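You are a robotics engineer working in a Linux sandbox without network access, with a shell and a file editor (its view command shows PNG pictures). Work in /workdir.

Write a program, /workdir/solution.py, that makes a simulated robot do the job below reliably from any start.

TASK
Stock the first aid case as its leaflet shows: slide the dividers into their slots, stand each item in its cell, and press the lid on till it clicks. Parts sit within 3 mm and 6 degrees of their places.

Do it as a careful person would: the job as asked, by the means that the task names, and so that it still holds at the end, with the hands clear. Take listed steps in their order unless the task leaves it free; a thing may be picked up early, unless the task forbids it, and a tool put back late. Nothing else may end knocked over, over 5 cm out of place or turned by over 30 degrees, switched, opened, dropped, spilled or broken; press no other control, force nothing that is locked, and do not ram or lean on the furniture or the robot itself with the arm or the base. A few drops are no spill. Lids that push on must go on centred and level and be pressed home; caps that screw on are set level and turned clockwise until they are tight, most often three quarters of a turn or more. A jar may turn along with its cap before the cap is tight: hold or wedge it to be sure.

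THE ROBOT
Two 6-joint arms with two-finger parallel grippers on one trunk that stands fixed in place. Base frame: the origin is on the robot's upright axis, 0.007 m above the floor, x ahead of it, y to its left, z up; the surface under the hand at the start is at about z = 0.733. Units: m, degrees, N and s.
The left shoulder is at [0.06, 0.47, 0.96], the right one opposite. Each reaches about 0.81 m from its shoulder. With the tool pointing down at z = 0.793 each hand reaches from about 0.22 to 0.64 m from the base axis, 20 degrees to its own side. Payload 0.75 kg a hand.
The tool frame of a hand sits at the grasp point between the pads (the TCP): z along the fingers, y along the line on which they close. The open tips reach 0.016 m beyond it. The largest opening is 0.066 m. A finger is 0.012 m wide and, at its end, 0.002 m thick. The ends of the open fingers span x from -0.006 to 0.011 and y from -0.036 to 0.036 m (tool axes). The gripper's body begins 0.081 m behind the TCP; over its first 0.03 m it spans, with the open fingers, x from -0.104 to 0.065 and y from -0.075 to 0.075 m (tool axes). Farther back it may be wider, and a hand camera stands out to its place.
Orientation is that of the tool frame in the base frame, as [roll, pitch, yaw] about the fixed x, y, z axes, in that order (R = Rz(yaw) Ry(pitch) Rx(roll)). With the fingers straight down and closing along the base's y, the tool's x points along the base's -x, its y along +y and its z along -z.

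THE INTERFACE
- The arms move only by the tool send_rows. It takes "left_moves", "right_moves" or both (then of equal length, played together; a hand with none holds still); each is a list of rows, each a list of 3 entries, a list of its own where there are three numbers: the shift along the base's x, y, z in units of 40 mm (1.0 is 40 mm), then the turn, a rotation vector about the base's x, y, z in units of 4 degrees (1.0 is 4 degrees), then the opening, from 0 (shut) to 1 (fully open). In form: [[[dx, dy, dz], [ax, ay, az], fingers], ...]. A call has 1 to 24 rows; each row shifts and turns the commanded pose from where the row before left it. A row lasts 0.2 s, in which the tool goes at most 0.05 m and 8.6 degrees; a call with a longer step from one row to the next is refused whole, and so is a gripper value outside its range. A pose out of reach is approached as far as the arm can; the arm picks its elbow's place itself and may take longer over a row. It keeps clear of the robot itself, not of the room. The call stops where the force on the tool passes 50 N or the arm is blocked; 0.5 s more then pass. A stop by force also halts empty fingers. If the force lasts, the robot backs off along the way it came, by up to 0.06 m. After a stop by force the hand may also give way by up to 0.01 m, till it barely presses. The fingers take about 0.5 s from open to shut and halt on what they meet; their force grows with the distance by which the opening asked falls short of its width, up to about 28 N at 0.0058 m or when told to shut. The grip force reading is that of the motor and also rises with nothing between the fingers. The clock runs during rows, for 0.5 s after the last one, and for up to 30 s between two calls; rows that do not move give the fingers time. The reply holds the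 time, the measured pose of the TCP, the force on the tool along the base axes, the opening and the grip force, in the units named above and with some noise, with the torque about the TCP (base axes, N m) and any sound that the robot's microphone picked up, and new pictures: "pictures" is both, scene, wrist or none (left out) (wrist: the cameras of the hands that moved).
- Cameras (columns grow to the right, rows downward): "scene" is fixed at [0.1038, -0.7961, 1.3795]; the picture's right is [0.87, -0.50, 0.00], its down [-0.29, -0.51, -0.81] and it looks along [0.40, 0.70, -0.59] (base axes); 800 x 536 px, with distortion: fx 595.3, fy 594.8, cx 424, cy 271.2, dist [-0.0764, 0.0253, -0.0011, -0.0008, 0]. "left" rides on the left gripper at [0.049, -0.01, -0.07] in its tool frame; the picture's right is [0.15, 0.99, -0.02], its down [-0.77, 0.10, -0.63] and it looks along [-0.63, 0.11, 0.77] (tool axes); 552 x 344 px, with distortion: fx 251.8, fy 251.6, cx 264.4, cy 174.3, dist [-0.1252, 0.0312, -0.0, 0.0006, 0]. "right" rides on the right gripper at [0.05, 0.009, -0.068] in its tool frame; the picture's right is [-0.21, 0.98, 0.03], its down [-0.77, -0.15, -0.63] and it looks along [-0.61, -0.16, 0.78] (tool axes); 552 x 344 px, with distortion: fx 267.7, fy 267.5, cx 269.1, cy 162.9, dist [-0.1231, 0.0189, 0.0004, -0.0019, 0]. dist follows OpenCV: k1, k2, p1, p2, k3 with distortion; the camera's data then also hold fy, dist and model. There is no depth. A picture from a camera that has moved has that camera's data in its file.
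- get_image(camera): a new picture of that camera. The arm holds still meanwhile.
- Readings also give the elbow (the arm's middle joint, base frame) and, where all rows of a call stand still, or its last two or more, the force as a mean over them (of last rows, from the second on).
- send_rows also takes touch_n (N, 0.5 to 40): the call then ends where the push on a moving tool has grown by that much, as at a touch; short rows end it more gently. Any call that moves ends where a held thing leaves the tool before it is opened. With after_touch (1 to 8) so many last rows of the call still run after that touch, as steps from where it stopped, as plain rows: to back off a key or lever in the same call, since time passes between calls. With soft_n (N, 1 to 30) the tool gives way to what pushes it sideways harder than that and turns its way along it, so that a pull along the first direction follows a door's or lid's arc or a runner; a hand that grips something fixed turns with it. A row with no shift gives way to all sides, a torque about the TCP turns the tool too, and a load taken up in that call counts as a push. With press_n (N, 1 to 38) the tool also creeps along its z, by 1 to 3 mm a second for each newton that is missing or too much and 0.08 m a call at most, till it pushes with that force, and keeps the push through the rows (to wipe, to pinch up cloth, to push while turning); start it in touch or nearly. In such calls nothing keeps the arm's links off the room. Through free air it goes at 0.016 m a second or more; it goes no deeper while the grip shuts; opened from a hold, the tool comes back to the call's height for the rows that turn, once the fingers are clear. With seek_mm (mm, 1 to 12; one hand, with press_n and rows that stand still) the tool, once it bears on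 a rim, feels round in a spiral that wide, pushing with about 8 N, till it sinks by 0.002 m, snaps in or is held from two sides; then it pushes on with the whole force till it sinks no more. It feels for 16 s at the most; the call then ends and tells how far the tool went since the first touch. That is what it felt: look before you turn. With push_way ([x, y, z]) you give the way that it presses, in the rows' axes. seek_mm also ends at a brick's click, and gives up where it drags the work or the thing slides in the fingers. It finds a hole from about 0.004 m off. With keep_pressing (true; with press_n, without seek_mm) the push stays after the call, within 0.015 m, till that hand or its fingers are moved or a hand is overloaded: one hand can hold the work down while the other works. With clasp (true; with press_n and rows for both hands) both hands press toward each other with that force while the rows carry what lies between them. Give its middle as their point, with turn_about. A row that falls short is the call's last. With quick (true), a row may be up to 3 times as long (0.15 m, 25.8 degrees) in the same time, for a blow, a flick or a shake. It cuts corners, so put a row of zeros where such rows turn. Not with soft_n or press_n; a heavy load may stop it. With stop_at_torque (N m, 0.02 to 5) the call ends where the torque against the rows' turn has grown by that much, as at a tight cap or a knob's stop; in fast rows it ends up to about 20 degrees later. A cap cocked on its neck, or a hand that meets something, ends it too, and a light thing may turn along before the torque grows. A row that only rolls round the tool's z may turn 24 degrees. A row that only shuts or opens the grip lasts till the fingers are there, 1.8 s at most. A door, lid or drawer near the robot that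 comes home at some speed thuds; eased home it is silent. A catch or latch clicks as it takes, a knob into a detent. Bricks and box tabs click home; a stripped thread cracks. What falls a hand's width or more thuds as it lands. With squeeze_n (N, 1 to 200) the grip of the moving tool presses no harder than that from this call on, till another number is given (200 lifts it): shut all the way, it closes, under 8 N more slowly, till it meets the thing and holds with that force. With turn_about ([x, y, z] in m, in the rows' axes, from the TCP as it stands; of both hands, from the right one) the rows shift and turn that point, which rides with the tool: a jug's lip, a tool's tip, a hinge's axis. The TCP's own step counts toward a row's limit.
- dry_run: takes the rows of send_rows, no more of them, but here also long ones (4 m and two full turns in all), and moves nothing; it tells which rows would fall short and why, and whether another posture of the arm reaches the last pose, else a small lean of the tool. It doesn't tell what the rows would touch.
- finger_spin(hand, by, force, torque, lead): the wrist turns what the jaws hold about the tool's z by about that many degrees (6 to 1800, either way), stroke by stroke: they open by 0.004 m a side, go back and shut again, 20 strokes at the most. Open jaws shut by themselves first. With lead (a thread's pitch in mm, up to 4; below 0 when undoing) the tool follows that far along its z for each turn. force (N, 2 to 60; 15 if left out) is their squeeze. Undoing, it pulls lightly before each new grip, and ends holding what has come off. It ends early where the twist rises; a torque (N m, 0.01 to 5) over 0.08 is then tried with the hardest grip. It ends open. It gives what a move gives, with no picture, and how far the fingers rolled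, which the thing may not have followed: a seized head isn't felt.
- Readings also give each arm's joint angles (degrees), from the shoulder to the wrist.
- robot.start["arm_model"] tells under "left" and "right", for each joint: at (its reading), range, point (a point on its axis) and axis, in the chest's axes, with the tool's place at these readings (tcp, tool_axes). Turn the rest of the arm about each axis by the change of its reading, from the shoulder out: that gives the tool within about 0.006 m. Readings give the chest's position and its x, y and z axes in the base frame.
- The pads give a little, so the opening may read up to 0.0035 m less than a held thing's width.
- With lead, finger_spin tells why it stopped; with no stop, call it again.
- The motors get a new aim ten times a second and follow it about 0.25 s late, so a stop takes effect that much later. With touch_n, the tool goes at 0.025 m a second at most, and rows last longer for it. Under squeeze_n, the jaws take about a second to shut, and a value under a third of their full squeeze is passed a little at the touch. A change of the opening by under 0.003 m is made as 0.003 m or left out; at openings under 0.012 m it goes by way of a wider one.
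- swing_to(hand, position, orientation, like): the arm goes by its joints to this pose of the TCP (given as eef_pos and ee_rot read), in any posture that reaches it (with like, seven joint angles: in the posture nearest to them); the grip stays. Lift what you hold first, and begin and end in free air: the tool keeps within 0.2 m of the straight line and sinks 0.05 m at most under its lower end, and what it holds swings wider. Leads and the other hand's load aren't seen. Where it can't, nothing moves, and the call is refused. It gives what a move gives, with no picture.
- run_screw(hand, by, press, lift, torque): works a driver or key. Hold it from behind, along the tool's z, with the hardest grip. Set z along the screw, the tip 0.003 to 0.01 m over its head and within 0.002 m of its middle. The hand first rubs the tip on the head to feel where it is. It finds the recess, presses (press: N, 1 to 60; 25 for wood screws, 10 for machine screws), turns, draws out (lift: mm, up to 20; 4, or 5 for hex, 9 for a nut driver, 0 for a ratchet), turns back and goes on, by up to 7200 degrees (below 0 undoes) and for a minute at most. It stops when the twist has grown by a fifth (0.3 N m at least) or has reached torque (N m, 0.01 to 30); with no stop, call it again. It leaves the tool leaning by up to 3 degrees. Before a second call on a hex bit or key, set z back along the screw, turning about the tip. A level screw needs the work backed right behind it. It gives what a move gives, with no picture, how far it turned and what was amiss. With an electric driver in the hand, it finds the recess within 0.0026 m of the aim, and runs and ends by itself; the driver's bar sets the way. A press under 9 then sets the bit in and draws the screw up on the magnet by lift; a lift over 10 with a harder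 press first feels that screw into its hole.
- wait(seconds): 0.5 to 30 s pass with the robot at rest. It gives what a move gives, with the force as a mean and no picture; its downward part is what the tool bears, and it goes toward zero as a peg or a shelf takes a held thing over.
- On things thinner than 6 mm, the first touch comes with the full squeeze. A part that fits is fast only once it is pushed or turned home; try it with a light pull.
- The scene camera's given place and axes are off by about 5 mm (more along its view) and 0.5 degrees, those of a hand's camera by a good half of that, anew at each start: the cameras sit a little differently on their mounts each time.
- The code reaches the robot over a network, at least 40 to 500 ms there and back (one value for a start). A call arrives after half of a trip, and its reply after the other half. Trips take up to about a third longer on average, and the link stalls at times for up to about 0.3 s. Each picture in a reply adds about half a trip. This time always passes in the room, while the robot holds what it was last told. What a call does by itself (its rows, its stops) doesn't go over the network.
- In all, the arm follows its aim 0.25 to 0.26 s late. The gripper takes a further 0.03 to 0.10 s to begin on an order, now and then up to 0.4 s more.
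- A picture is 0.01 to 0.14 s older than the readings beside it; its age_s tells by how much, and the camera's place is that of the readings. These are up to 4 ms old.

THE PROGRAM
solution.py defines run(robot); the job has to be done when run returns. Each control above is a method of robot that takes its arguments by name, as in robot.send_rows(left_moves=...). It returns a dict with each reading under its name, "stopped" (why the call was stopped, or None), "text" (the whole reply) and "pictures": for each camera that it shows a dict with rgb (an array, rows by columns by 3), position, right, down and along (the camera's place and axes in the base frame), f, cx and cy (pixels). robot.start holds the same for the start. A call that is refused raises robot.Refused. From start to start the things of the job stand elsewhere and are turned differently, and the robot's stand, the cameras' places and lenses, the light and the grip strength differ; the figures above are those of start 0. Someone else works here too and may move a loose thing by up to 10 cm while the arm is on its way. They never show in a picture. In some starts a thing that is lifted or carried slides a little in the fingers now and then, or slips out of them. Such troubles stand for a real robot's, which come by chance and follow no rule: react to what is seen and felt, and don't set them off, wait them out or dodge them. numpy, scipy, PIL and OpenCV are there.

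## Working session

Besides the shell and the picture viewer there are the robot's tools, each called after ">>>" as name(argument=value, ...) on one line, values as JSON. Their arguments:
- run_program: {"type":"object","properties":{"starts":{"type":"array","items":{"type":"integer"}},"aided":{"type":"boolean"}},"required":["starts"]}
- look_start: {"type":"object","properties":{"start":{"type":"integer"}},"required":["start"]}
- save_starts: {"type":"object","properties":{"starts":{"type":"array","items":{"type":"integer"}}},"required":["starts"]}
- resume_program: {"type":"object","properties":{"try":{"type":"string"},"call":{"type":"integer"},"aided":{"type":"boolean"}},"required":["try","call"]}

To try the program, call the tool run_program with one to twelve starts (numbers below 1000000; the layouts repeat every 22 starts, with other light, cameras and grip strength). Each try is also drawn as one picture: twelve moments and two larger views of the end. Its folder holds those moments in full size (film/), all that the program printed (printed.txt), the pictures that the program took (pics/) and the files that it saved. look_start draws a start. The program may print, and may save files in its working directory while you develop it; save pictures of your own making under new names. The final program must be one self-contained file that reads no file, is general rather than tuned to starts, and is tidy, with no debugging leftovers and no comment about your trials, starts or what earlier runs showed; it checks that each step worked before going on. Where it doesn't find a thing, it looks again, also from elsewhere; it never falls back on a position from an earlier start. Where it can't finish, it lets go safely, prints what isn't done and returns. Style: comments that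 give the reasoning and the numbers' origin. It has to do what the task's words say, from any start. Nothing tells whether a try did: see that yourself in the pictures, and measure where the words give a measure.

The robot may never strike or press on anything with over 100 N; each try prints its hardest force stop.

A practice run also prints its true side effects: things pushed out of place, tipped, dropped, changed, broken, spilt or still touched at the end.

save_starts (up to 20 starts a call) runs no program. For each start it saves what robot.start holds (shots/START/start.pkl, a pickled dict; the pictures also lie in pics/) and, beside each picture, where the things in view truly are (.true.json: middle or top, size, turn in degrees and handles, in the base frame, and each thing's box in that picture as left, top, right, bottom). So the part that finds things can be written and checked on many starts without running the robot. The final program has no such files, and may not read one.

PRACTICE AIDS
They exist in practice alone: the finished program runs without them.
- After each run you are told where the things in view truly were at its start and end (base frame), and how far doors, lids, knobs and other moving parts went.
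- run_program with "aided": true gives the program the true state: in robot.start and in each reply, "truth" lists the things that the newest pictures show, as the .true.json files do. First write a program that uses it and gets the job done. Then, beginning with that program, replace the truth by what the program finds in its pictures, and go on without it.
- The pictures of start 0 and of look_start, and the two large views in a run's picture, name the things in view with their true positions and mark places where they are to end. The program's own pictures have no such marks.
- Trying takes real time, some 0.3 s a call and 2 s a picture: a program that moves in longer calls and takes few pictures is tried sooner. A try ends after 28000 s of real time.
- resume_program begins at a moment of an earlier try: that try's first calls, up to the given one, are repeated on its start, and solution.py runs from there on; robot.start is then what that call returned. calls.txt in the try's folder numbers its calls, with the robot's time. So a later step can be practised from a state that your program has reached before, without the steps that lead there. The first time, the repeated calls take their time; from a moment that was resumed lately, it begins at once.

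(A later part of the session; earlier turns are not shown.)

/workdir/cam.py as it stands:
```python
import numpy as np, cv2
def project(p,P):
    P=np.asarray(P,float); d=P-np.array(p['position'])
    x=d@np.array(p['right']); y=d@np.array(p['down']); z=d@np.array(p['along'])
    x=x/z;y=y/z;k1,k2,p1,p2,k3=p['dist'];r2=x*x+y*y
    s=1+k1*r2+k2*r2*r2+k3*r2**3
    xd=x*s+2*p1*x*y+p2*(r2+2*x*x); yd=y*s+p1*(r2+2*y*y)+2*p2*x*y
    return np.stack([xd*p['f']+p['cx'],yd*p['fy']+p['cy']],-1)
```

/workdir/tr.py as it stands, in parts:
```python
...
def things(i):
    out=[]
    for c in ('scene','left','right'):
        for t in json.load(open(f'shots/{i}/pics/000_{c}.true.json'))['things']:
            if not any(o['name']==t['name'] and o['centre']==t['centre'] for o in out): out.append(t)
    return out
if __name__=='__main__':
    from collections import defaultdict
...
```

View /workdir/v/sc3.png

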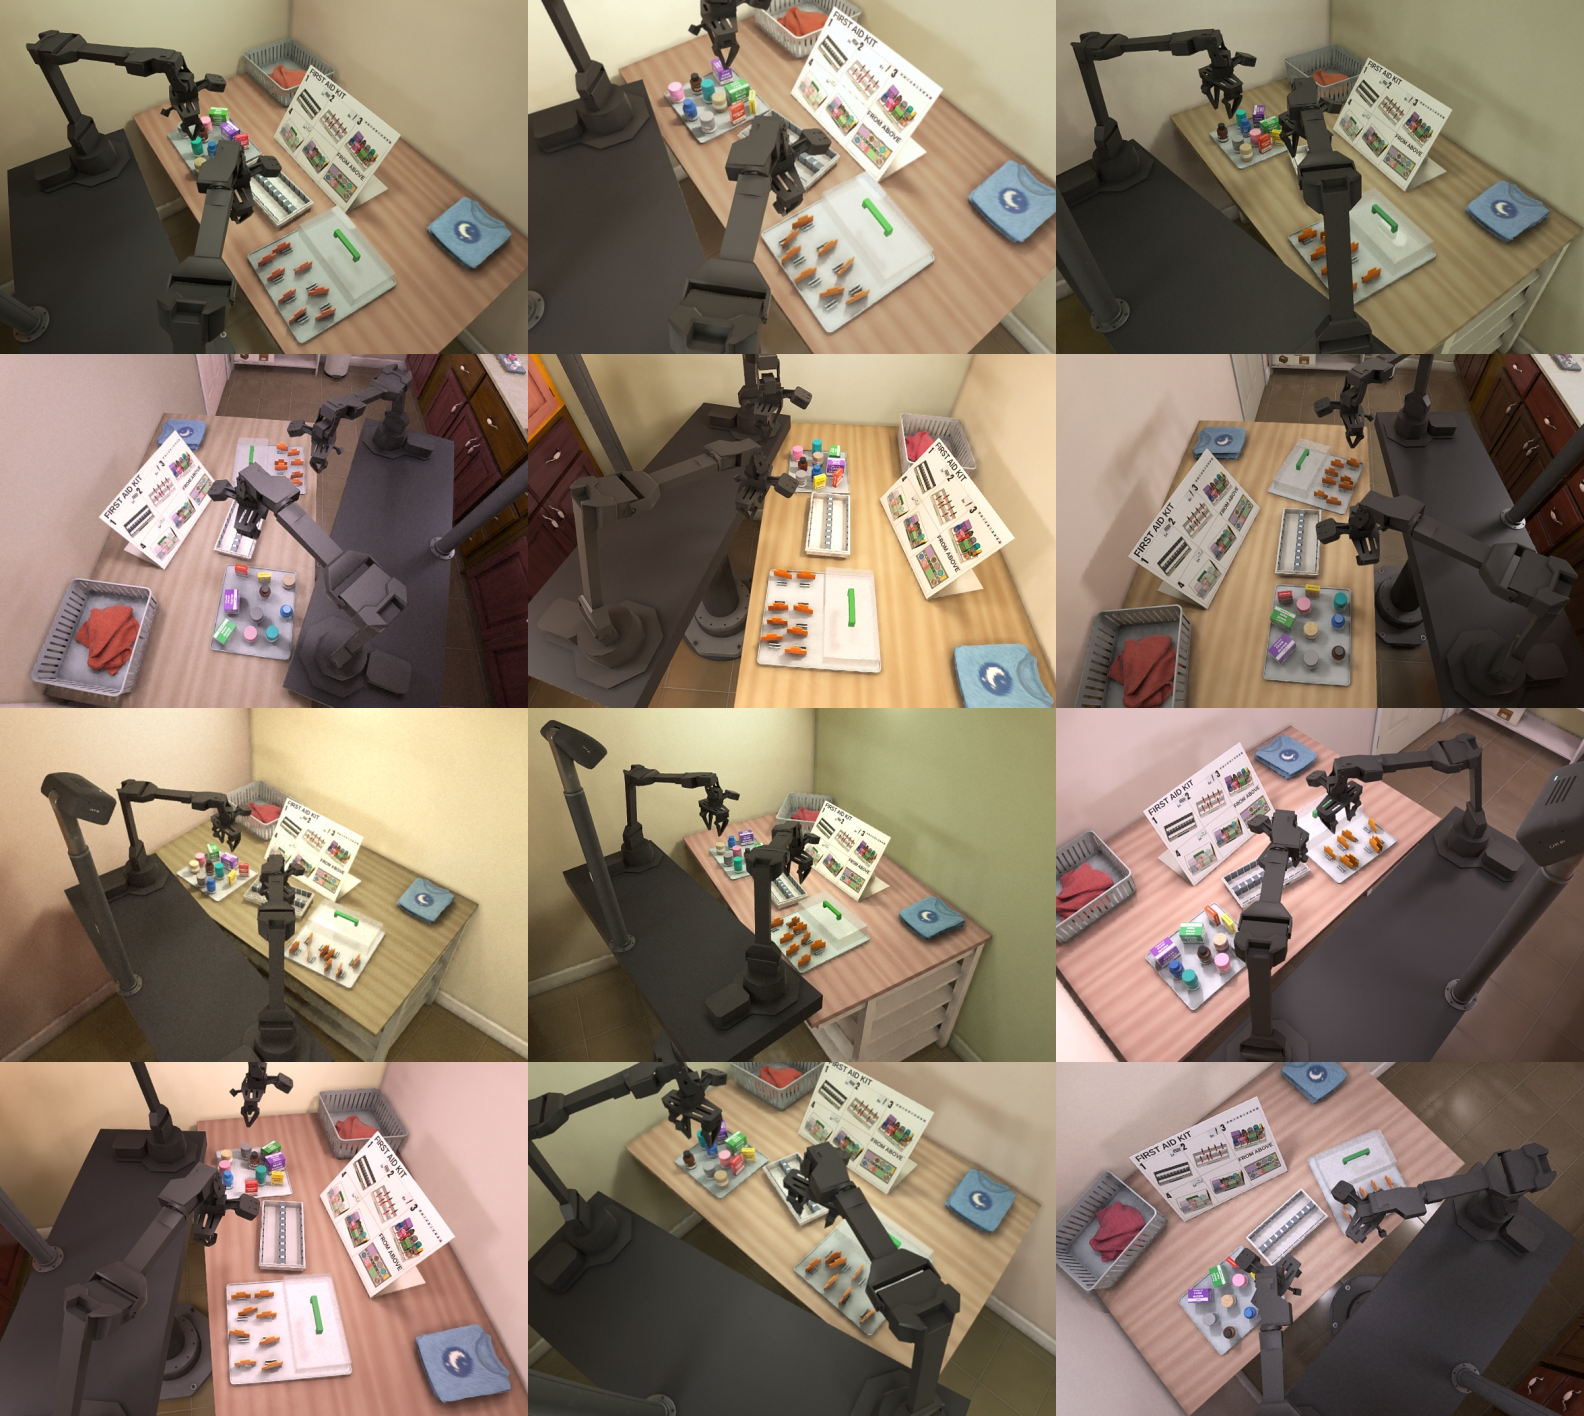

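View /workdir/v/top.png

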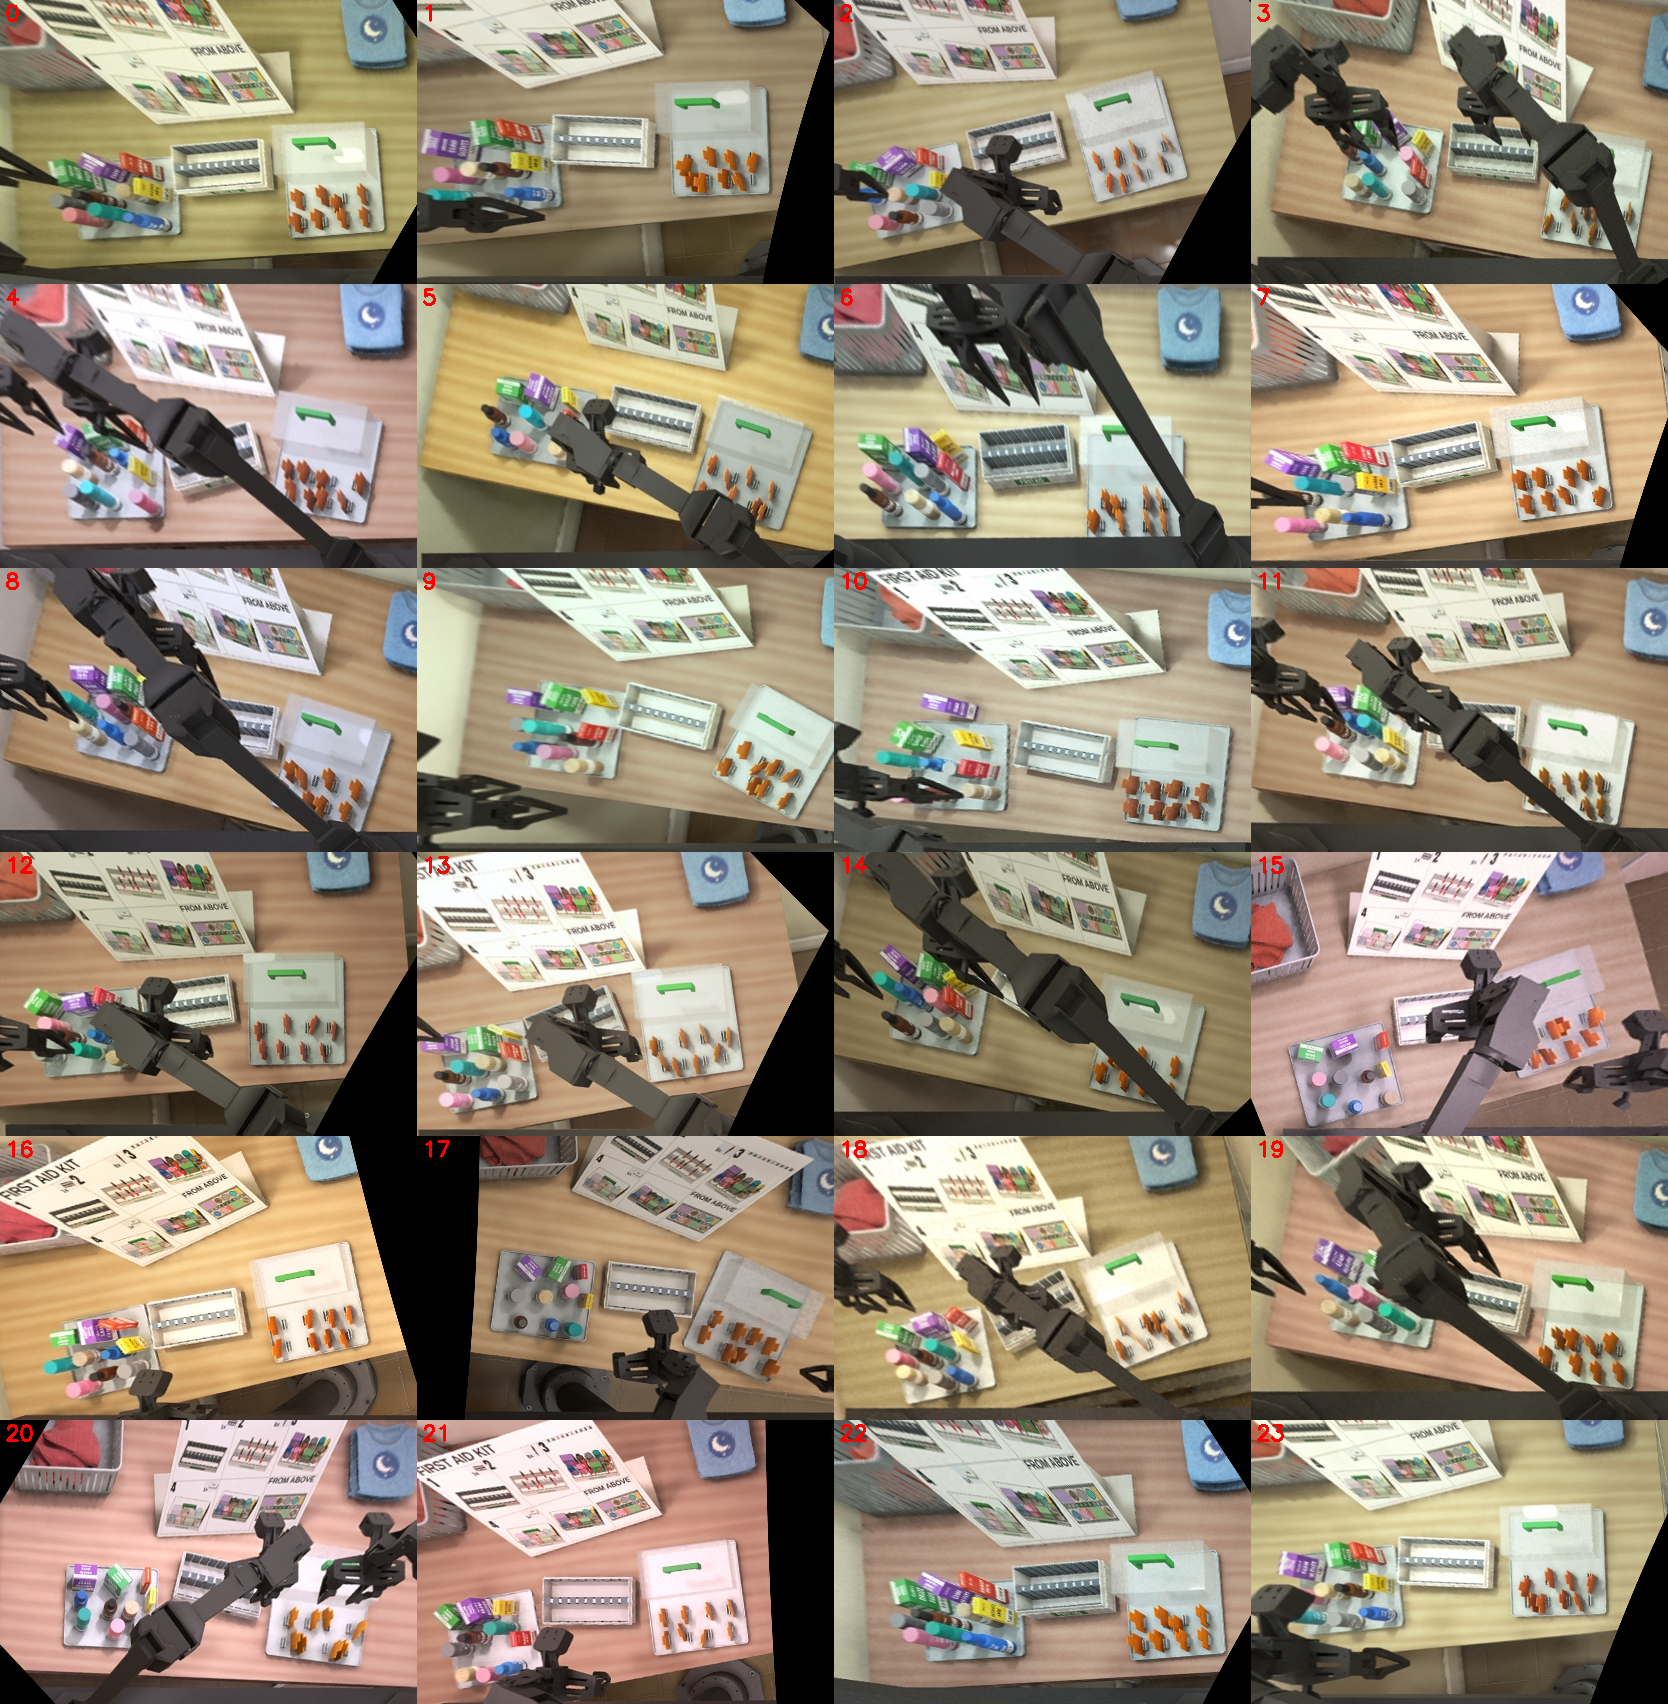

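```bash
cd /workdir
cat > solution.py <<'E'
import numpy as np, pickle, time
from scipy.spatial.transform import Rotation as Rot
def R_of(r): return Rot.from_euler('xyz',r,degrees=True).as_matrix()
DOWN=np.diag([-1.,1,-1])
def run(robot):
    st={'r':robot.start}
    log=[]
    def move(h,p,R,g=1.0,pic=None,**kw):
        r=st['r']; p0=np.array(r[h+'_eef_pos']); R0=R_of(r[h+'_ee_rot'])
        d=np.array(p)-p0; w=Rot.from_matrix(R@R0.T).as_rotvec(degrees=True)
        n=int(max(1,np.ceil(np.linalg.norm(d)/0.035),np.ceil(np.linalg.norm(w)/7)))
        rows=[[list(d/n/0.04),list(w/n/4),g]]*n
        t=time.time()
        a={h+'_moves':rows}
        if pic: a['pictures']=pic
        r=robot.send_rows(**a,**kw); st['r']=r
        print(h,'goal',np.round(p,4),'got',r[h+'_eef_pos'],r[h+'_ee_rot'],r[h+'_force'],r[h+'_finger_gap'],r['stopped'],'t',r['t'],'real',round(time.time()-t,2))
        log.append(r)
        return r
    print(robot.start.keys())
    T=robot.start['truth']; 
    for t in T: print(t)
    case=[t for t in T if t['name']=='first aid case'][0]; c=np.array(case['centre'])
    Rz=lambda a:Rot.from_euler('z',a,degrees=True).as_matrix()
    Ry=lambda a:Rot.from_euler('y',a,degrees=True).as_matrix()
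    Y=Rz(case['yaw']+90)
    r=move('left',[0.3,0.35,0.95],DOWN,pic='wrist'); print(r['text']); print(r.keys())
    move('right',c+Y@[-0.08,0,0.15],Y@DOWN,pic='both')
    move('right',c+Y@[-0.04,0,0.08],Y@DOWN,pic='wrist')
    move('right',c+Y@[-0.04,0,0.05],Y@DOWN,pic='wrist')
    move('right',c+Y@[-0.04,0,0.05],Y@DOWN,g=0,pic='wrist')
    move('right',c+Y@[-0.04,0,0.05],Y@DOWN,g=0.5,pic='wrist')
    move('right',c+Y@[-0.09,-0.09,0.04],Y@DOWN,pic='wrist')
    move('right',c+Y@[-0.0,-0.1,0.1],Y@Rz(90)@DOWN,pic='wrist')
    move('right',c+Y@[-0.0,-0.1,0.05],Y@Rz(90)@DOWN,pic='both')
    move('right',c+Y@[-0.0,-0.0,0.15],Y@DOWN)
    move('right',c+Y@[-0.0,-0.0,0.1],Y@Ry(35)@DOWN,pic='both')
    move('right',c+Y@[0.08,-0.1,0.15],Y@Ry(-10)@DOWN,pic='both')
    move('right',[0.42,-0.28,0.92],DOWN,pic='wrist')
    move('right',[0.30,-0.28,0.88],DOWN,pic='wrist')
    move('right',[0.32,-0.27,0.82],DOWN,pic='wrist')
    move('left',[0.33,0.3,0.87],DOWN,pic='wrist')
    move('left',[0.33,0.3,0.87],DOWN,g=0,pic='wrist')
    r=robot.get_image(camera='left'); print(r.keys(), r['text'])
    print(robot.dry_run(left_moves=[[[20,0,0],[0,0,0],1]]))
    pickle.dump(log,open('log.pkl','wb'))
E
```

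```text
(no output)
```

>>> run_program(starts=[0], aided=true)

```text
start 0: the program ran to its end; ended at 26 s after 19 calls; force stops 0; side effects: none; picture: runs/003_start0/film.png
truly, at the start (base frame, m): first aid case middle [0.492, 0.014, 0.751], turned -85.0 degrees; case divider middle [0.328, -0.207, 0.759], turned -82.0 degrees; case divider middle [0.338, -0.269, 0.759], turned 93.0 degrees; case divider middle [0.34, -0.345, 0.759], turned 95.0 degrees; case divider middle [0.345, -0.409, 0.759], turned -87.0 degrees; case divider middle [0.397, -0.212, 0.759], turned 95.0 degrees; case divider middle [0.409, -0.285, 0.759], turned 99.0 degrees; case divider middle [0.382, -0.327, 0.759], turned 91.0 degrees; case divider middle [0.413, -0.404, 0.759], turned 95.0 degrees; eye wash bottle middle [0.325, 0.208, 0.77], turned -135.0 degrees; burn gel jar middle [0.336, 0.39, 0.764], turned 94.0 degrees; bandage strip box middle [0.482, 0.225, 0.769], turned -83.0 degrees; gauze pad box middle [0.456, 0.418, 0.765], turned -165.0 degrees; elastic bandage middle [0.407, 0.246, 0.764]; exam glove box middle [0.476, 0.319, 0.767], turned 62.0 degrees; iodine bottle middle [0.388, 0.347, 0.771], turned -101.0 degrees
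truly, at the end (base frame, m): first aid case middle [0.492, 0.014, 0.751], turned -85.0 degrees; case divider middle [0.328, -0.207, 0.759], turned -82.0 degrees; case divider middle [0.338, -0.269, 0.759], turned 93.0 degrees; case divider middle [0.34, -0.345, 0.759], turned 95.0 degrees; case divider middle [0.345, -0.409, 0.759], turned -87.0 degrees; case divider middle [0.397, -0.212, 0.759], turned 95.0 degrees; case divider middle [0.409, -0.285, 0.759], turned 99.0 degrees; case divider middle [0.382, -0.327, 0.759], turned 91.0 degrees; case divider middle [0.413, -0.404, 0.759], turned 95.0 degrees; eye wash bottle middle [0.325, 0.208, 0.77], turned -135.0 degrees; burn gel jar middle [0.336, 0.39, 0.764], turned 94.0 degrees; gauze pad box middle [0.456, 0.418, 0.765], turned -165.0 degrees; elastic bandage middle [0.407, 0.246, 0.764]; exam glove box middle [0.476, 0.319, 0.767], turned 62.0 degrees; iodine bottle middle [0.388, 0.347, 0.771], turned -101.0 degrees; cotton ball jar middle [0.376, 0.428, 0.764], turned 134.0 degrees
e arm is stretched; short by 0.504 m and 0.0 degrees; no clear posture reaches the last pose from here)', 'truth': [{'name': 'first aid case', 'centre': [0.492, 0.014, 0.751], 'size': [0.264, 0.142, 0.036], 'yaw': -85.0, 'tilt': 0, 'foot_top_z': [0.733, 0.769]}, {'name': 'case divider', 'centre': [0.328, -0.207, 0.759], 'size': [0.003, 0.057, 0.044], 'yaw': -82.0, 'tilt': 0, 'foot_top_z': [0.737, 0.781]}, {'name': 'case divider', 'centre': [0.338, -0.269, 0.759], 'size': [0.003, 0.057, 0.044], 'yaw': 93.0, 'tilt': 0, 'foot_top_z': [0.737, 0.781]}, {'name': 'case divider', 'centre': [0.34, -0.345, 0.759], 'size': [0.003, 0.057, 0.044], 'yaw': 95.0, 'tilt': 0, 'foot_top_z': [0.737, 0.781]}, {'name': 'case divider', 'centre': [0.345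, -0.409, 0.759], 'size': [0.003, 0.057, 0.044], 'yaw': -87.0, 'tilt': 0, 'foot_top_z': [0.737, 0.781]}, {'name': 'case divider', 'centre': [0.397, -0.212, 0.759], 'size': [0.003, 0.057, 0.044], 'yaw': 95.0, 'tilt': 0, 'foot_top_z': [0.737, 0.781]}, {'name': 'case divider', 'centre': [0.409, -0.285, 0.759], 'size': [0.003, 0.057, 0.044], 'yaw': 99.0, 'tilt': 0, 'foot_top_z': [0.737, 0.781]}, {'name': 'case divider', 'centre': [0.382, -0.327, 0.759], 'size': [0.003, 0.057, 0.044], 'yaw': 91.0, 'tilt': 0, 'foot_top_z': [0.737, 0.781]}, {'name': 'case divider', 'centre': [0.413, -0.404, 0.759], 'size': [0.003, 0.057, 0.044], 'yaw': 95.0, 'tilt': 0, 'foot_top_z': [0.737, 0.781]}, {'name': 'eye wash bottle', 'centre': [0.325, 0.208, 0.77], 'size': [0.04, 0.04, 0.068], 'yaw': -135.0, 'tilt': 0, 'foot_top_z': [0.736, 0.804]}, {'name': 'burn gel jar', 'centre': [0.336, 0.39, 0.764], 'size': [0.042, 0.042, 0.056], 'yaw': 94.0, 'tilt': 0, 'foot_top_z': [0.736, 0.792]}, {'name': 'bandage strip box', 'centre': [0.482, 0.225, 0.769], 'size': [0.017, 0.044, 0.066], 'yaw': -83.0, 'tilt': 0, 'foot_top_z': [0.736, 0.802]}, {'name': 'gauze pad box', 'centre': [0.456, 0.418, 0.765], 'size': [0.066, 0.044, 0.058], 'yaw': -165.0, 'tilt': 0, 'foot_top_z': [0.736, 0.794]}, {'name': 'elastic bandage', 'centre': [0.407, 0.246, 0.764], 'corners': [[0.385, 0.242, 0.747], [0.425, 0.232, 0.747], [0.429, 0.25, 0.747], [0.389, 0.26, 0.747]], 'top_z': 0.791}, {'name': 'exam glove box', 'centre': [0.476, 0.319, 0.767], 'size': [0.066, 0.044, 0.062], 'yaw': 62.0, 'tilt': 0, 'foot_top_z': [0.736, 0.798]}, {'name': 'iodine bottle', 'centre': [0.388, 0.347, 0.771], 'size': [0.039, 0.039, 0.07], 'yaw': -101.0, 'tilt': 0, 'foot_top_z': [0.736, 0.806]}], 'pictures': {}}
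```

```bash
cd /workdir; ls runs/003_start0 runs/003_start0/pics | head -90 | tr '\n' ' '; grep -v "^{'name" runs/003_start0/printed.txt | cut -c1-260; cat runs/003_start0/calls.txt | cut -c1-200 | head -5
```

```text
runs/003_start0: calls.txt film film.png log.pkl pics printed.txt solution.py  runs/003_start0/pics: 000_left.json 000_left.png 000_right.json 000_right.png 000_scene.json 000_scene.png 001_left.json 001_left.png 002_right.json 002_right.png 002_scene.json 002_scene.png 003_right.json 003_right.png 004_right.json 004_right.png 005_right.json 005_right.png 006_right.json 006_right.png 007_right.json 007_right.png 009_right.json 009_right.png 010_right.json 010_right.png 010_scene.json 010_scene.png 012_right.json 012_right.png 012_scene.json 012_scene.png 013_right.json 013_right.png 013_scene.json 013_scene.png 014_right.json 014_right.png 015_right.json 015_right.png 016_right.json 016_right.png 018_left.json 018_left.png 019_left.json 019_left.png 020_left.json 020_left.png dict_keys(['stopped', 'text', 't', 'left_eef_pos', 'left_ee_rot', 'left_force', 'left_torque', 'left_finger_gap', 'left_gripper_force', 'left_joint angles', 'left_elbow', 'right_eef_pos', 'right_ee_rot', 'right_force', 'right_torque', 'right_finger_gap', 'righ
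left goal [0.3  0.35 0.95] got [0.3007, 0.3488, 0.9526] [-179.9, -0.3, 179.9] [9.3, -4.5, 1.4] 0.066 None t 1.8 real 1.73
t: 1.8
left_eef_pos: [0.3007, 0.3488, 0.9526]
left_ee_rot: [-179.9, -0.3, 179.9]
left_force: [9.3, -4.5, 1.4]
left_torque: [0.1, 0.14, 0.01]
left_finger_gap: 0.066
left_gripper_force: 0.1
left_joint angles: [26.6, -12.7, 0.0, 124.9, 0.3, 68.0, 26.4]
left_elbow: [0.0529, 0.4729, 1.266]
right_eef_pos: [0.276, -0.0828, 1.0696]
right_ee_rot: [-179.1, -0.5, -179.7]
right_force: [-2.9, -4.8, -3.3]
right_torque: [0.24, -0.07, -0.02]
right_finger_gap: 0.066
right_gripper_force: 0.0
right_joint angles: [60.8, 18.1, 0.0, 63.6, 0.0, 99.2, 60.5]
right_elbow: [0.133, -0.3392, 1.2271]
left joints allow a turn about the tool's z of: [200.0, -150.0]
chest position: [0.0001, 0.0001, 0.9601]
chest axes: [[1.0, 0.0, 0.0], [0.0, 1.0, 0.0], [0.0, 0.0, 1.0]]
dict_keys(['stopped', 'text', 't', 'left_eef_pos', 'left_ee_rot', 'left_force', 'left_torque', 'left_finger_gap', 'left_gripper_force', 'left_joint angles', 'left_elbow', 'right_eef_pos', 'right_ee_rot', 'right_force', 'right_torque', 'right_finger_gap', 'righ
right goal [0.4123 0.007  0.901 ] got [0.4102, 0.0023, 0.8985] [-179.9, -0.3, -175.3] [-6.5, -9.4, 0.3] 0.066 None t 3.9 real 2.44
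right goal [0.4522 0.0105 0.831 ] got [0.4109, 0.0032, 0.9009] [179.8, 0.0, -175.2] [-5.6, -8.4, 0.9] 0.066 None t 4.7 real 0.94
right goal [0.4522 0.0105 0.801 ] got [0.422, 0.003, 0.8677] [-180.0, -0.1, -175.2] [-5.4, -5.0, 2.9] 0.066 None t 5.7 real 1.06
right goal [0.4522 0.0105 0.801 ] got [0.4257, 0.0052, 0.8562] [179.6, 0.2, -174.8] [-3.5, -4.4, 2.1] 0.0 None t 7.0 real 1.25
right goal [0.4522 0.0105 0.801 ] got [0.4313, 0.0057, 0.8574] [178.7, 1.0, -175.0] [-1.6, -1.6, 6.0] 0.033 None t 8.4 real 1.32
right goal [ 0.4102 -0.0835  0.791 ] got [0.4054, -0.0879, 0.769] [-178.4, -1.7, -175.0] [10.2, 11.6, -6.8] 0.066 None t 9.9 real 1.58
right goal [ 0.5007 -0.0856  0.851 ] got [0.503, -0.0824, 0.8611] [177.9, 0.9, -85.2] [-13.5, -12.1, 0.4] 0.066 None t 13.2 real 2.98
right goal [ 0.5007 -0.0856  0.801 ] got [0.4988, -0.0889, 0.7864] [178.5, -0.7, -84.8] [20.0, 16.4, -5.0] 0.066 None t 14.2 real 1.79
right goal [0.492 0.014 0.901] got [0.5001, -0.0571, 0.8418] [-179.1, 0.8, -109.4] [-13.0, -11.6, 5.4] 0.066 None t 15.7 real 0.92
right goal [0.492 0.014 0.851] got [0.5, -0.0576, 0.8447] [-179.1, 0.8, -110.7] [-3.2, -3.1, 6.6] 0.066 None t 16.5 real 1.72
right goal [ 0.5804 -0.0786  0.901 ] got [0.5151, -0.0639, 0.852] [-178.1, 3.0, -125.6] [-1.5, -1.2, 4.7] 0.066 None t 17.7 real 2.01
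right goal [ 0.42 -0.28  0.92] got [0.4193, -0.2802, 0.91] [-179.1, -1.3, -179.9] [10.2, 4.7, -1.6] 0.066 None t 20.2 real 2.04
right goal [ 0.3  -0.28  0.88] got [0.3014, -0.2822, 0.8867] [-180.0, 0.1, 179.7] [6.8, 5.4, -2.8] 0.066 None t 21.6 real 1.36
right goal [ 0.32 -0.27  0.82] got [0.3176, -0.2713, 0.8244] [179.6, 0.7, 179.6] [-3.0, -2.2, 2.8] 0.066 None t 22.8 real 1.25
left goal [0.33 0.3  0.87] got [0.3237, 0.3044, 0.8715] [179.9, 0.1, -179.8] [-6.1, 4.2, -0.4] 0.066 None t 24.0 real 1.6
left goal [0.33 0.3  0.87] got [0.3308, 0.2987, 0.8694] [-179.7, 0.1, 179.8] [-6.1, 4.1, -1.6] 0.0 None t 25.3 real 1.43
dict_keys(['stopped', 'text', 'taken', 'truth', 'pictures']) taken
{'stopped': None, 'text': 'left hand would fall short: row 1 (row 1: the arm is stretched; short by 0.504 m and 0.0 degrees; no clear posture reaches the last pose from here)', 'left hand would fall short': 'row 1 (row 1: the arm is stretched; short by 0.504 m
1 1.8 s send_rows
2 3.9 s send_rows
3 4.7 s send_rows
4 5.7 s send_rows
5 7.0 s send_rows
```

View /workdir/runs/003_start0/film.png

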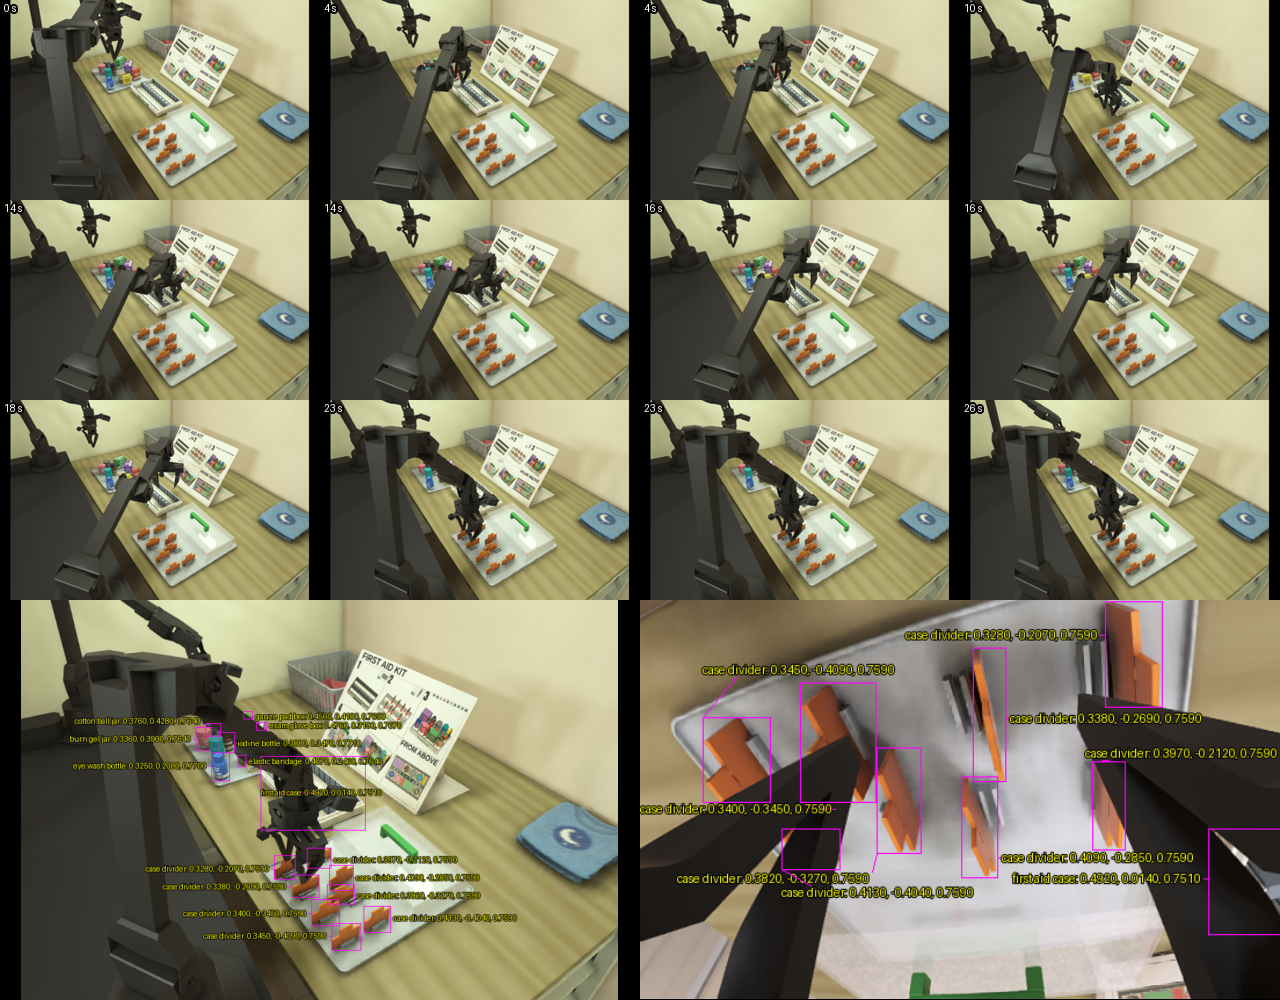

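```bash
cd /workdir; cat > mont.py <<'E'
import cv2,numpy as np,sys,os
def mont(files,out,cols=3,scale=1.0,label=True):
    ims=[]
    for f in files:
        im=cv2.imread(f) if isinstance(f,str) else f
        im=cv2.resize(im,None,fx=scale,fy=scale,interpolation=cv2.INTER_CUBIC if scale>1 else cv2.INTER_AREA)
        if ims and im.shape!=ims[0].shape: im=cv2.resize(im,ims[0].shape[1::-1])
        if label and isinstance(f,str): cv2.putText(im,os.path.basename(f)[:-4],(4,14),0,.5,(0,255,255),1)
        ims.append(im)
    while len(ims)%cols: ims.append(np.zeros_like(ims[0]))
    cv2.imwrite(out,np.vstack([np.hstack(ims[k:k+cols]) for k in range(0,len(ims),cols)]))
if __name__=='__main__':
    mont(sys.argv[4:],sys.argv[1],int(sys.argv[2]),float(sys.argv[3]))
E
P=runs/003_start0/pics; python3 mont.py v/a.png 2 1.45 $P/004_right.png $P/005_right.png $P/007_right.png $P/009_right.png $P/010_right.png $P/019_left.png
```

```text
(no output)
```

View /workdir/v/a.png

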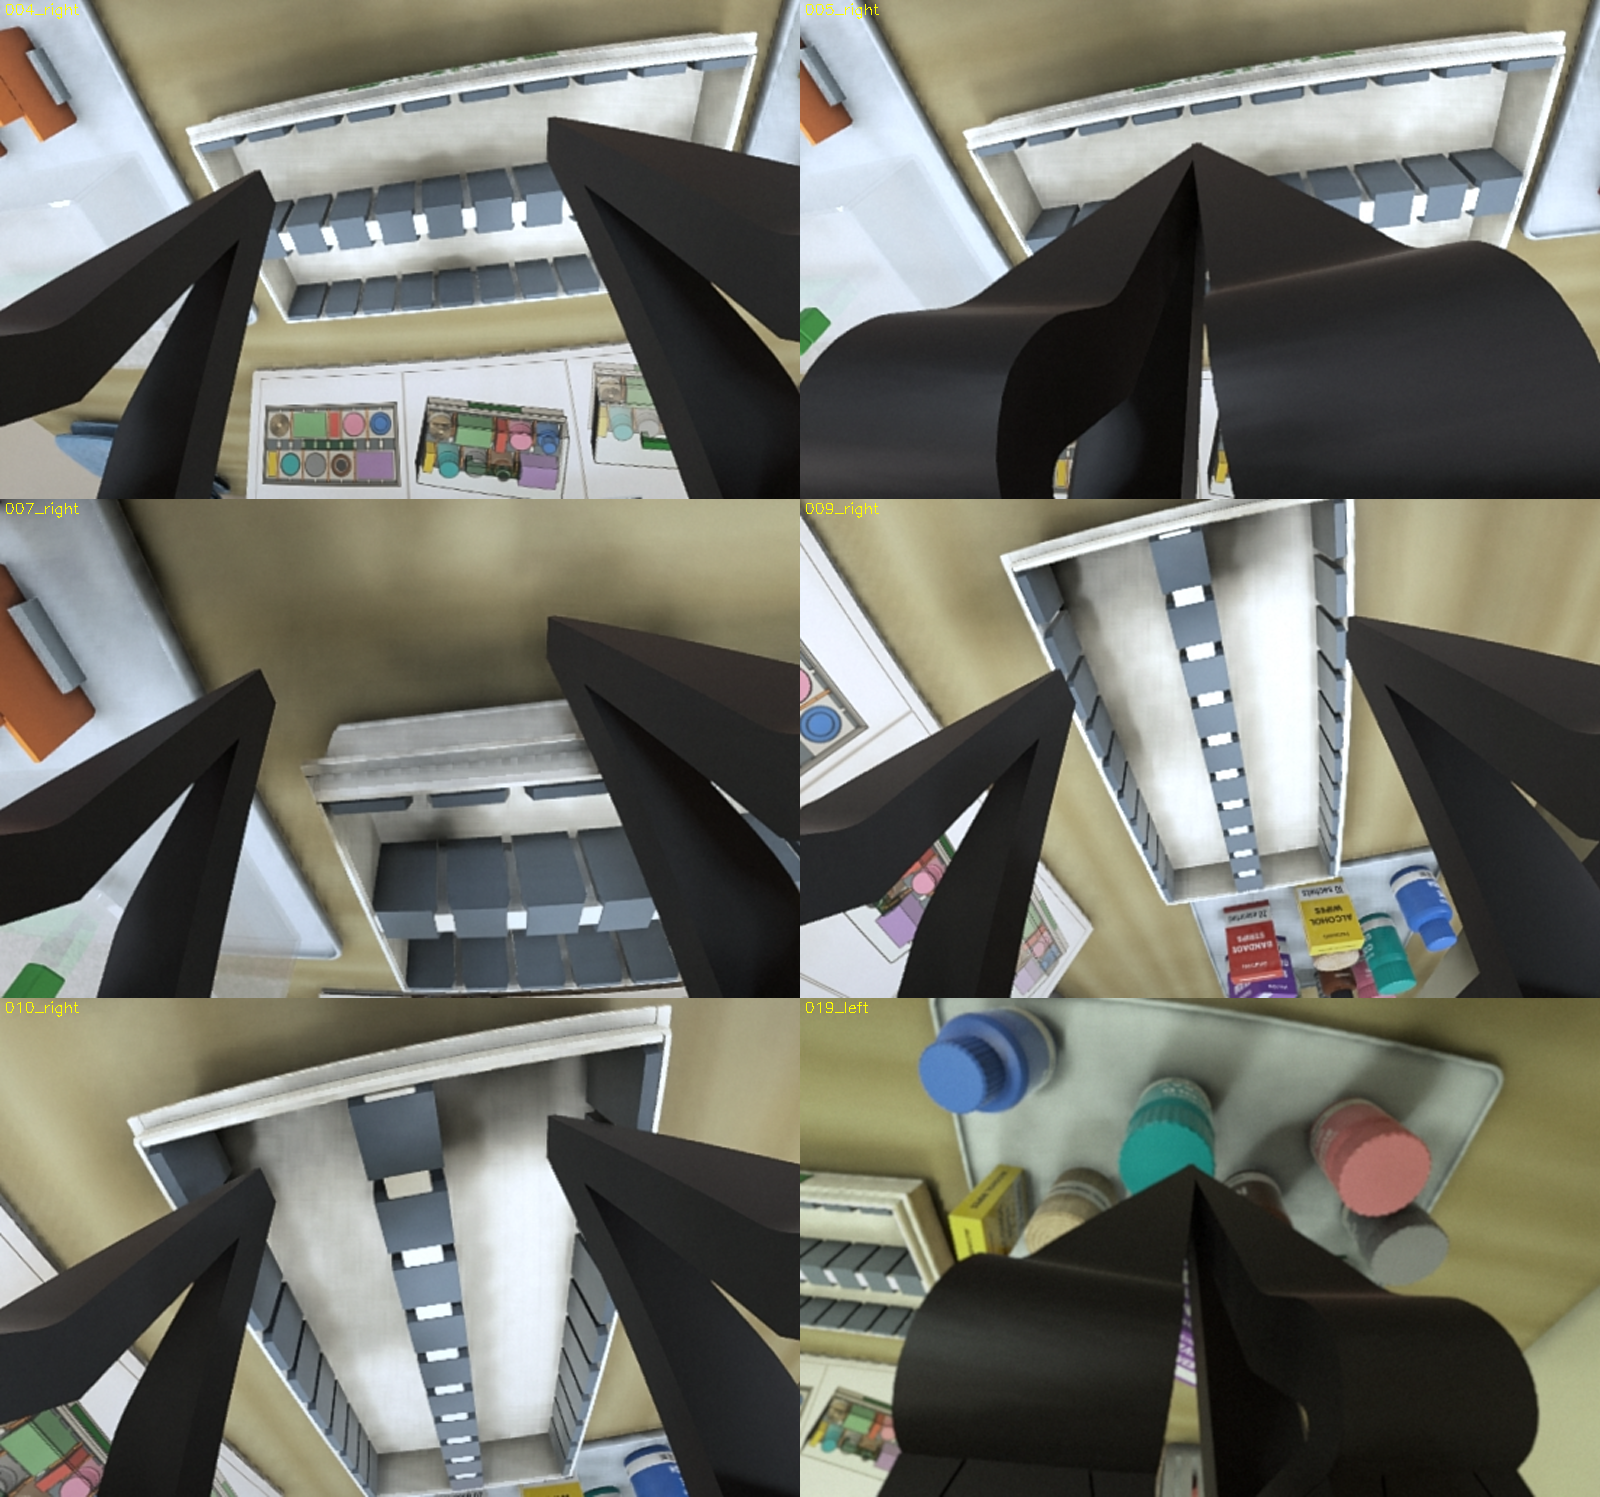

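```bash
cd /workdir
cat > solution.py <<'E'
import numpy as np, pickle, time
from scipy.spatial.transform import Rotation as Rot
def R_of(r): return Rot.from_euler('xyz',r,degrees=True).as_matrix()
DOWN=np.diag([-1.,1,-1])
def run(robot):
    log=[]
    h='right'
    cmd={'p':np.array(robot.start[h+'_eef_pos']),'R':R_of(robot.start[h+'_ee_rot'])}
    def rows(rs,tag,**kw):
        t=time.time()
        r=robot.send_rows(right_moves=[[list(np.array(d)/0.04),list(np.array(w)/4),1.0] for d,w in rs],**kw)
        path=[]
        for d,w in rs:
            cmd['p']=cmd['p']+d; cmd['R']=Rot.from_rotvec(w,degrees=True).as_matrix()@cmd['R']; path.append((cmd['p'],cmd['R']))
        r.pop('truth',None)
        log.append((tag,path,r,time.time()-t))
    def go(p,R,tag):
        d=np.array(p)-cmd['p']; w=Rot.from_matrix(R@cmd['R'].T).as_rotvec(degrees=True)
        n=int(max(1,np.ceil(np.linalg.norm(d)/0.03),np.ceil(np.linalg.norm(w)/7)))
        rows([(d/n,w/n)]*n,tag)
    Z=np.zeros(3)
    rows([(Z,Z)],'zero')
    go([0.42,-0.2,0.9],DOWN,'go')
    for k in range(3): rows([(Z,Z)]*2,'zero')
    r=robot.wait(seconds=3); log.append(('wait',[(cmd['p'],cmd['R'])],r,0))
    for ax in range(3):
        e=np.eye(3)[ax]
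        for s in (1,-1):
            for k in range(12): rows([(e*s*0.0015,Z)],f'step{ax}{s:+d}')
    for ax in range(3):
        e=np.eye(3)[ax]
        for s in (1,-1):
            for k in range(6): rows([(Z,e*s*0.7)],f'rot{ax}{s:+d}')
    for ax in range(3):
        e=np.eye(3)[ax]
        for s in (1,-1):
            rows([(e*s*0.004,Z)]*10,f'slow{ax}{s:+d}'); rows([(Z,Z)],'zero')
        for s in (1,-1):
            rows([(e*s*0.03,Z)]*2,f'fast{ax}{s:+d}'); rows([(Z,Z)],'zero')
    rng=np.random.default_rng(0)
    for k in range(30):
        go([0.4,-0.2,0.93]+rng.uniform(-1,1,3)*[.08,.1,.05],Rot.from_euler('yz',[rng.uniform(-35,0),rng.uniform(-30,60)],degrees=True).as_matrix()@DOWN,'rand')
    pickle.dump((robot.start,log),open('log.pkl','wb'))
E
```

```text
(no output)
```

>>> run_program(starts=[0], aided=true)

```text
start 0: the program ran to its end; ended at 174 s after 168 calls; force stops 0; side effects: none; picture: runs/004_start0/film.png
truly, at the start (base frame, m): first aid case middle [0.492, 0.014, 0.751], turned -85.0 degrees; case divider middle [0.328, -0.207, 0.759], turned -82.0 degrees; case divider middle [0.338, -0.269, 0.759], turned 93.0 degrees; case divider middle [0.34, -0.345, 0.759], turned 95.0 degrees; case divider middle [0.345, -0.409, 0.759], turned -87.0 degrees; case divider middle [0.397, -0.212, 0.759], turned 95.0 degrees; case divider middle [0.409, -0.285, 0.759], turned 99.0 degrees; case divider middle [0.382, -0.327, 0.759], turned 91.0 degrees; case divider middle [0.413, -0.404, 0.759], turned 95.0 degrees; eye wash bottle middle [0.325, 0.208, 0.77], turned -135.0 degrees; burn gel jar middle [0.336, 0.39, 0.764], turned 94.0 degrees; bandage strip box middle [0.482, 0.225, 0.769], turned -83.0 degrees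; gauze pad box middle [0.456, 0.418, 0.765], turned -165.0 degrees; elastic bandage middle [0.407, 0.246, 0.764]; exam glove box middle [0.476, 0.319, 0.767], turned 62.0 degrees; iodine bottle middle [0.388, 0.347, 0.771], turned -101.0 degrees
truly, at the end (base frame, m): first aid case middle [0.492, 0.014, 0.751], turned -85.0 degrees; case divider middle [0.328, -0.207, 0.759], turned -82.0 degrees; case divider middle [0.338, -0.269, 0.759], turned 93.0 degrees; case divider middle [0.34, -0.345, 0.759], turned 95.0 degrees; case divider middle [0.345, -0.409, 0.759], turned -87.0 degrees; case divider middle [0.397, -0.212, 0.759], turned 95.0 degrees; case divider middle [0.409, -0.285, 0.759], turned 99.0 degrees; case divider middle [0.382, -0.327, 0.759], turned 91.0 degrees; case divider middle [0.413, -0.404, 0.759], turned 95.0 degrees; eye wash bottle middle [0.325, 0.208, 0.77], turned -135.0 degrees; burn gel jar middle [0.336, 0.39, 0.764], turned 94.0 degrees; bandage strip box middle [0.482, 0.225, 0.769], turned -83.0 degrees; gauze pad box middle [0.456, 0.418, 0.765], turned -165.0 degrees; elastic bandage middle [0.407, 0.246, 0.764]; exam glove box middle [0.476, 0.319, 0.767], turned 62.0 degrees; iodine bottle middle [0.388, 0.347, 0.771], turned -101.0 degrees
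```

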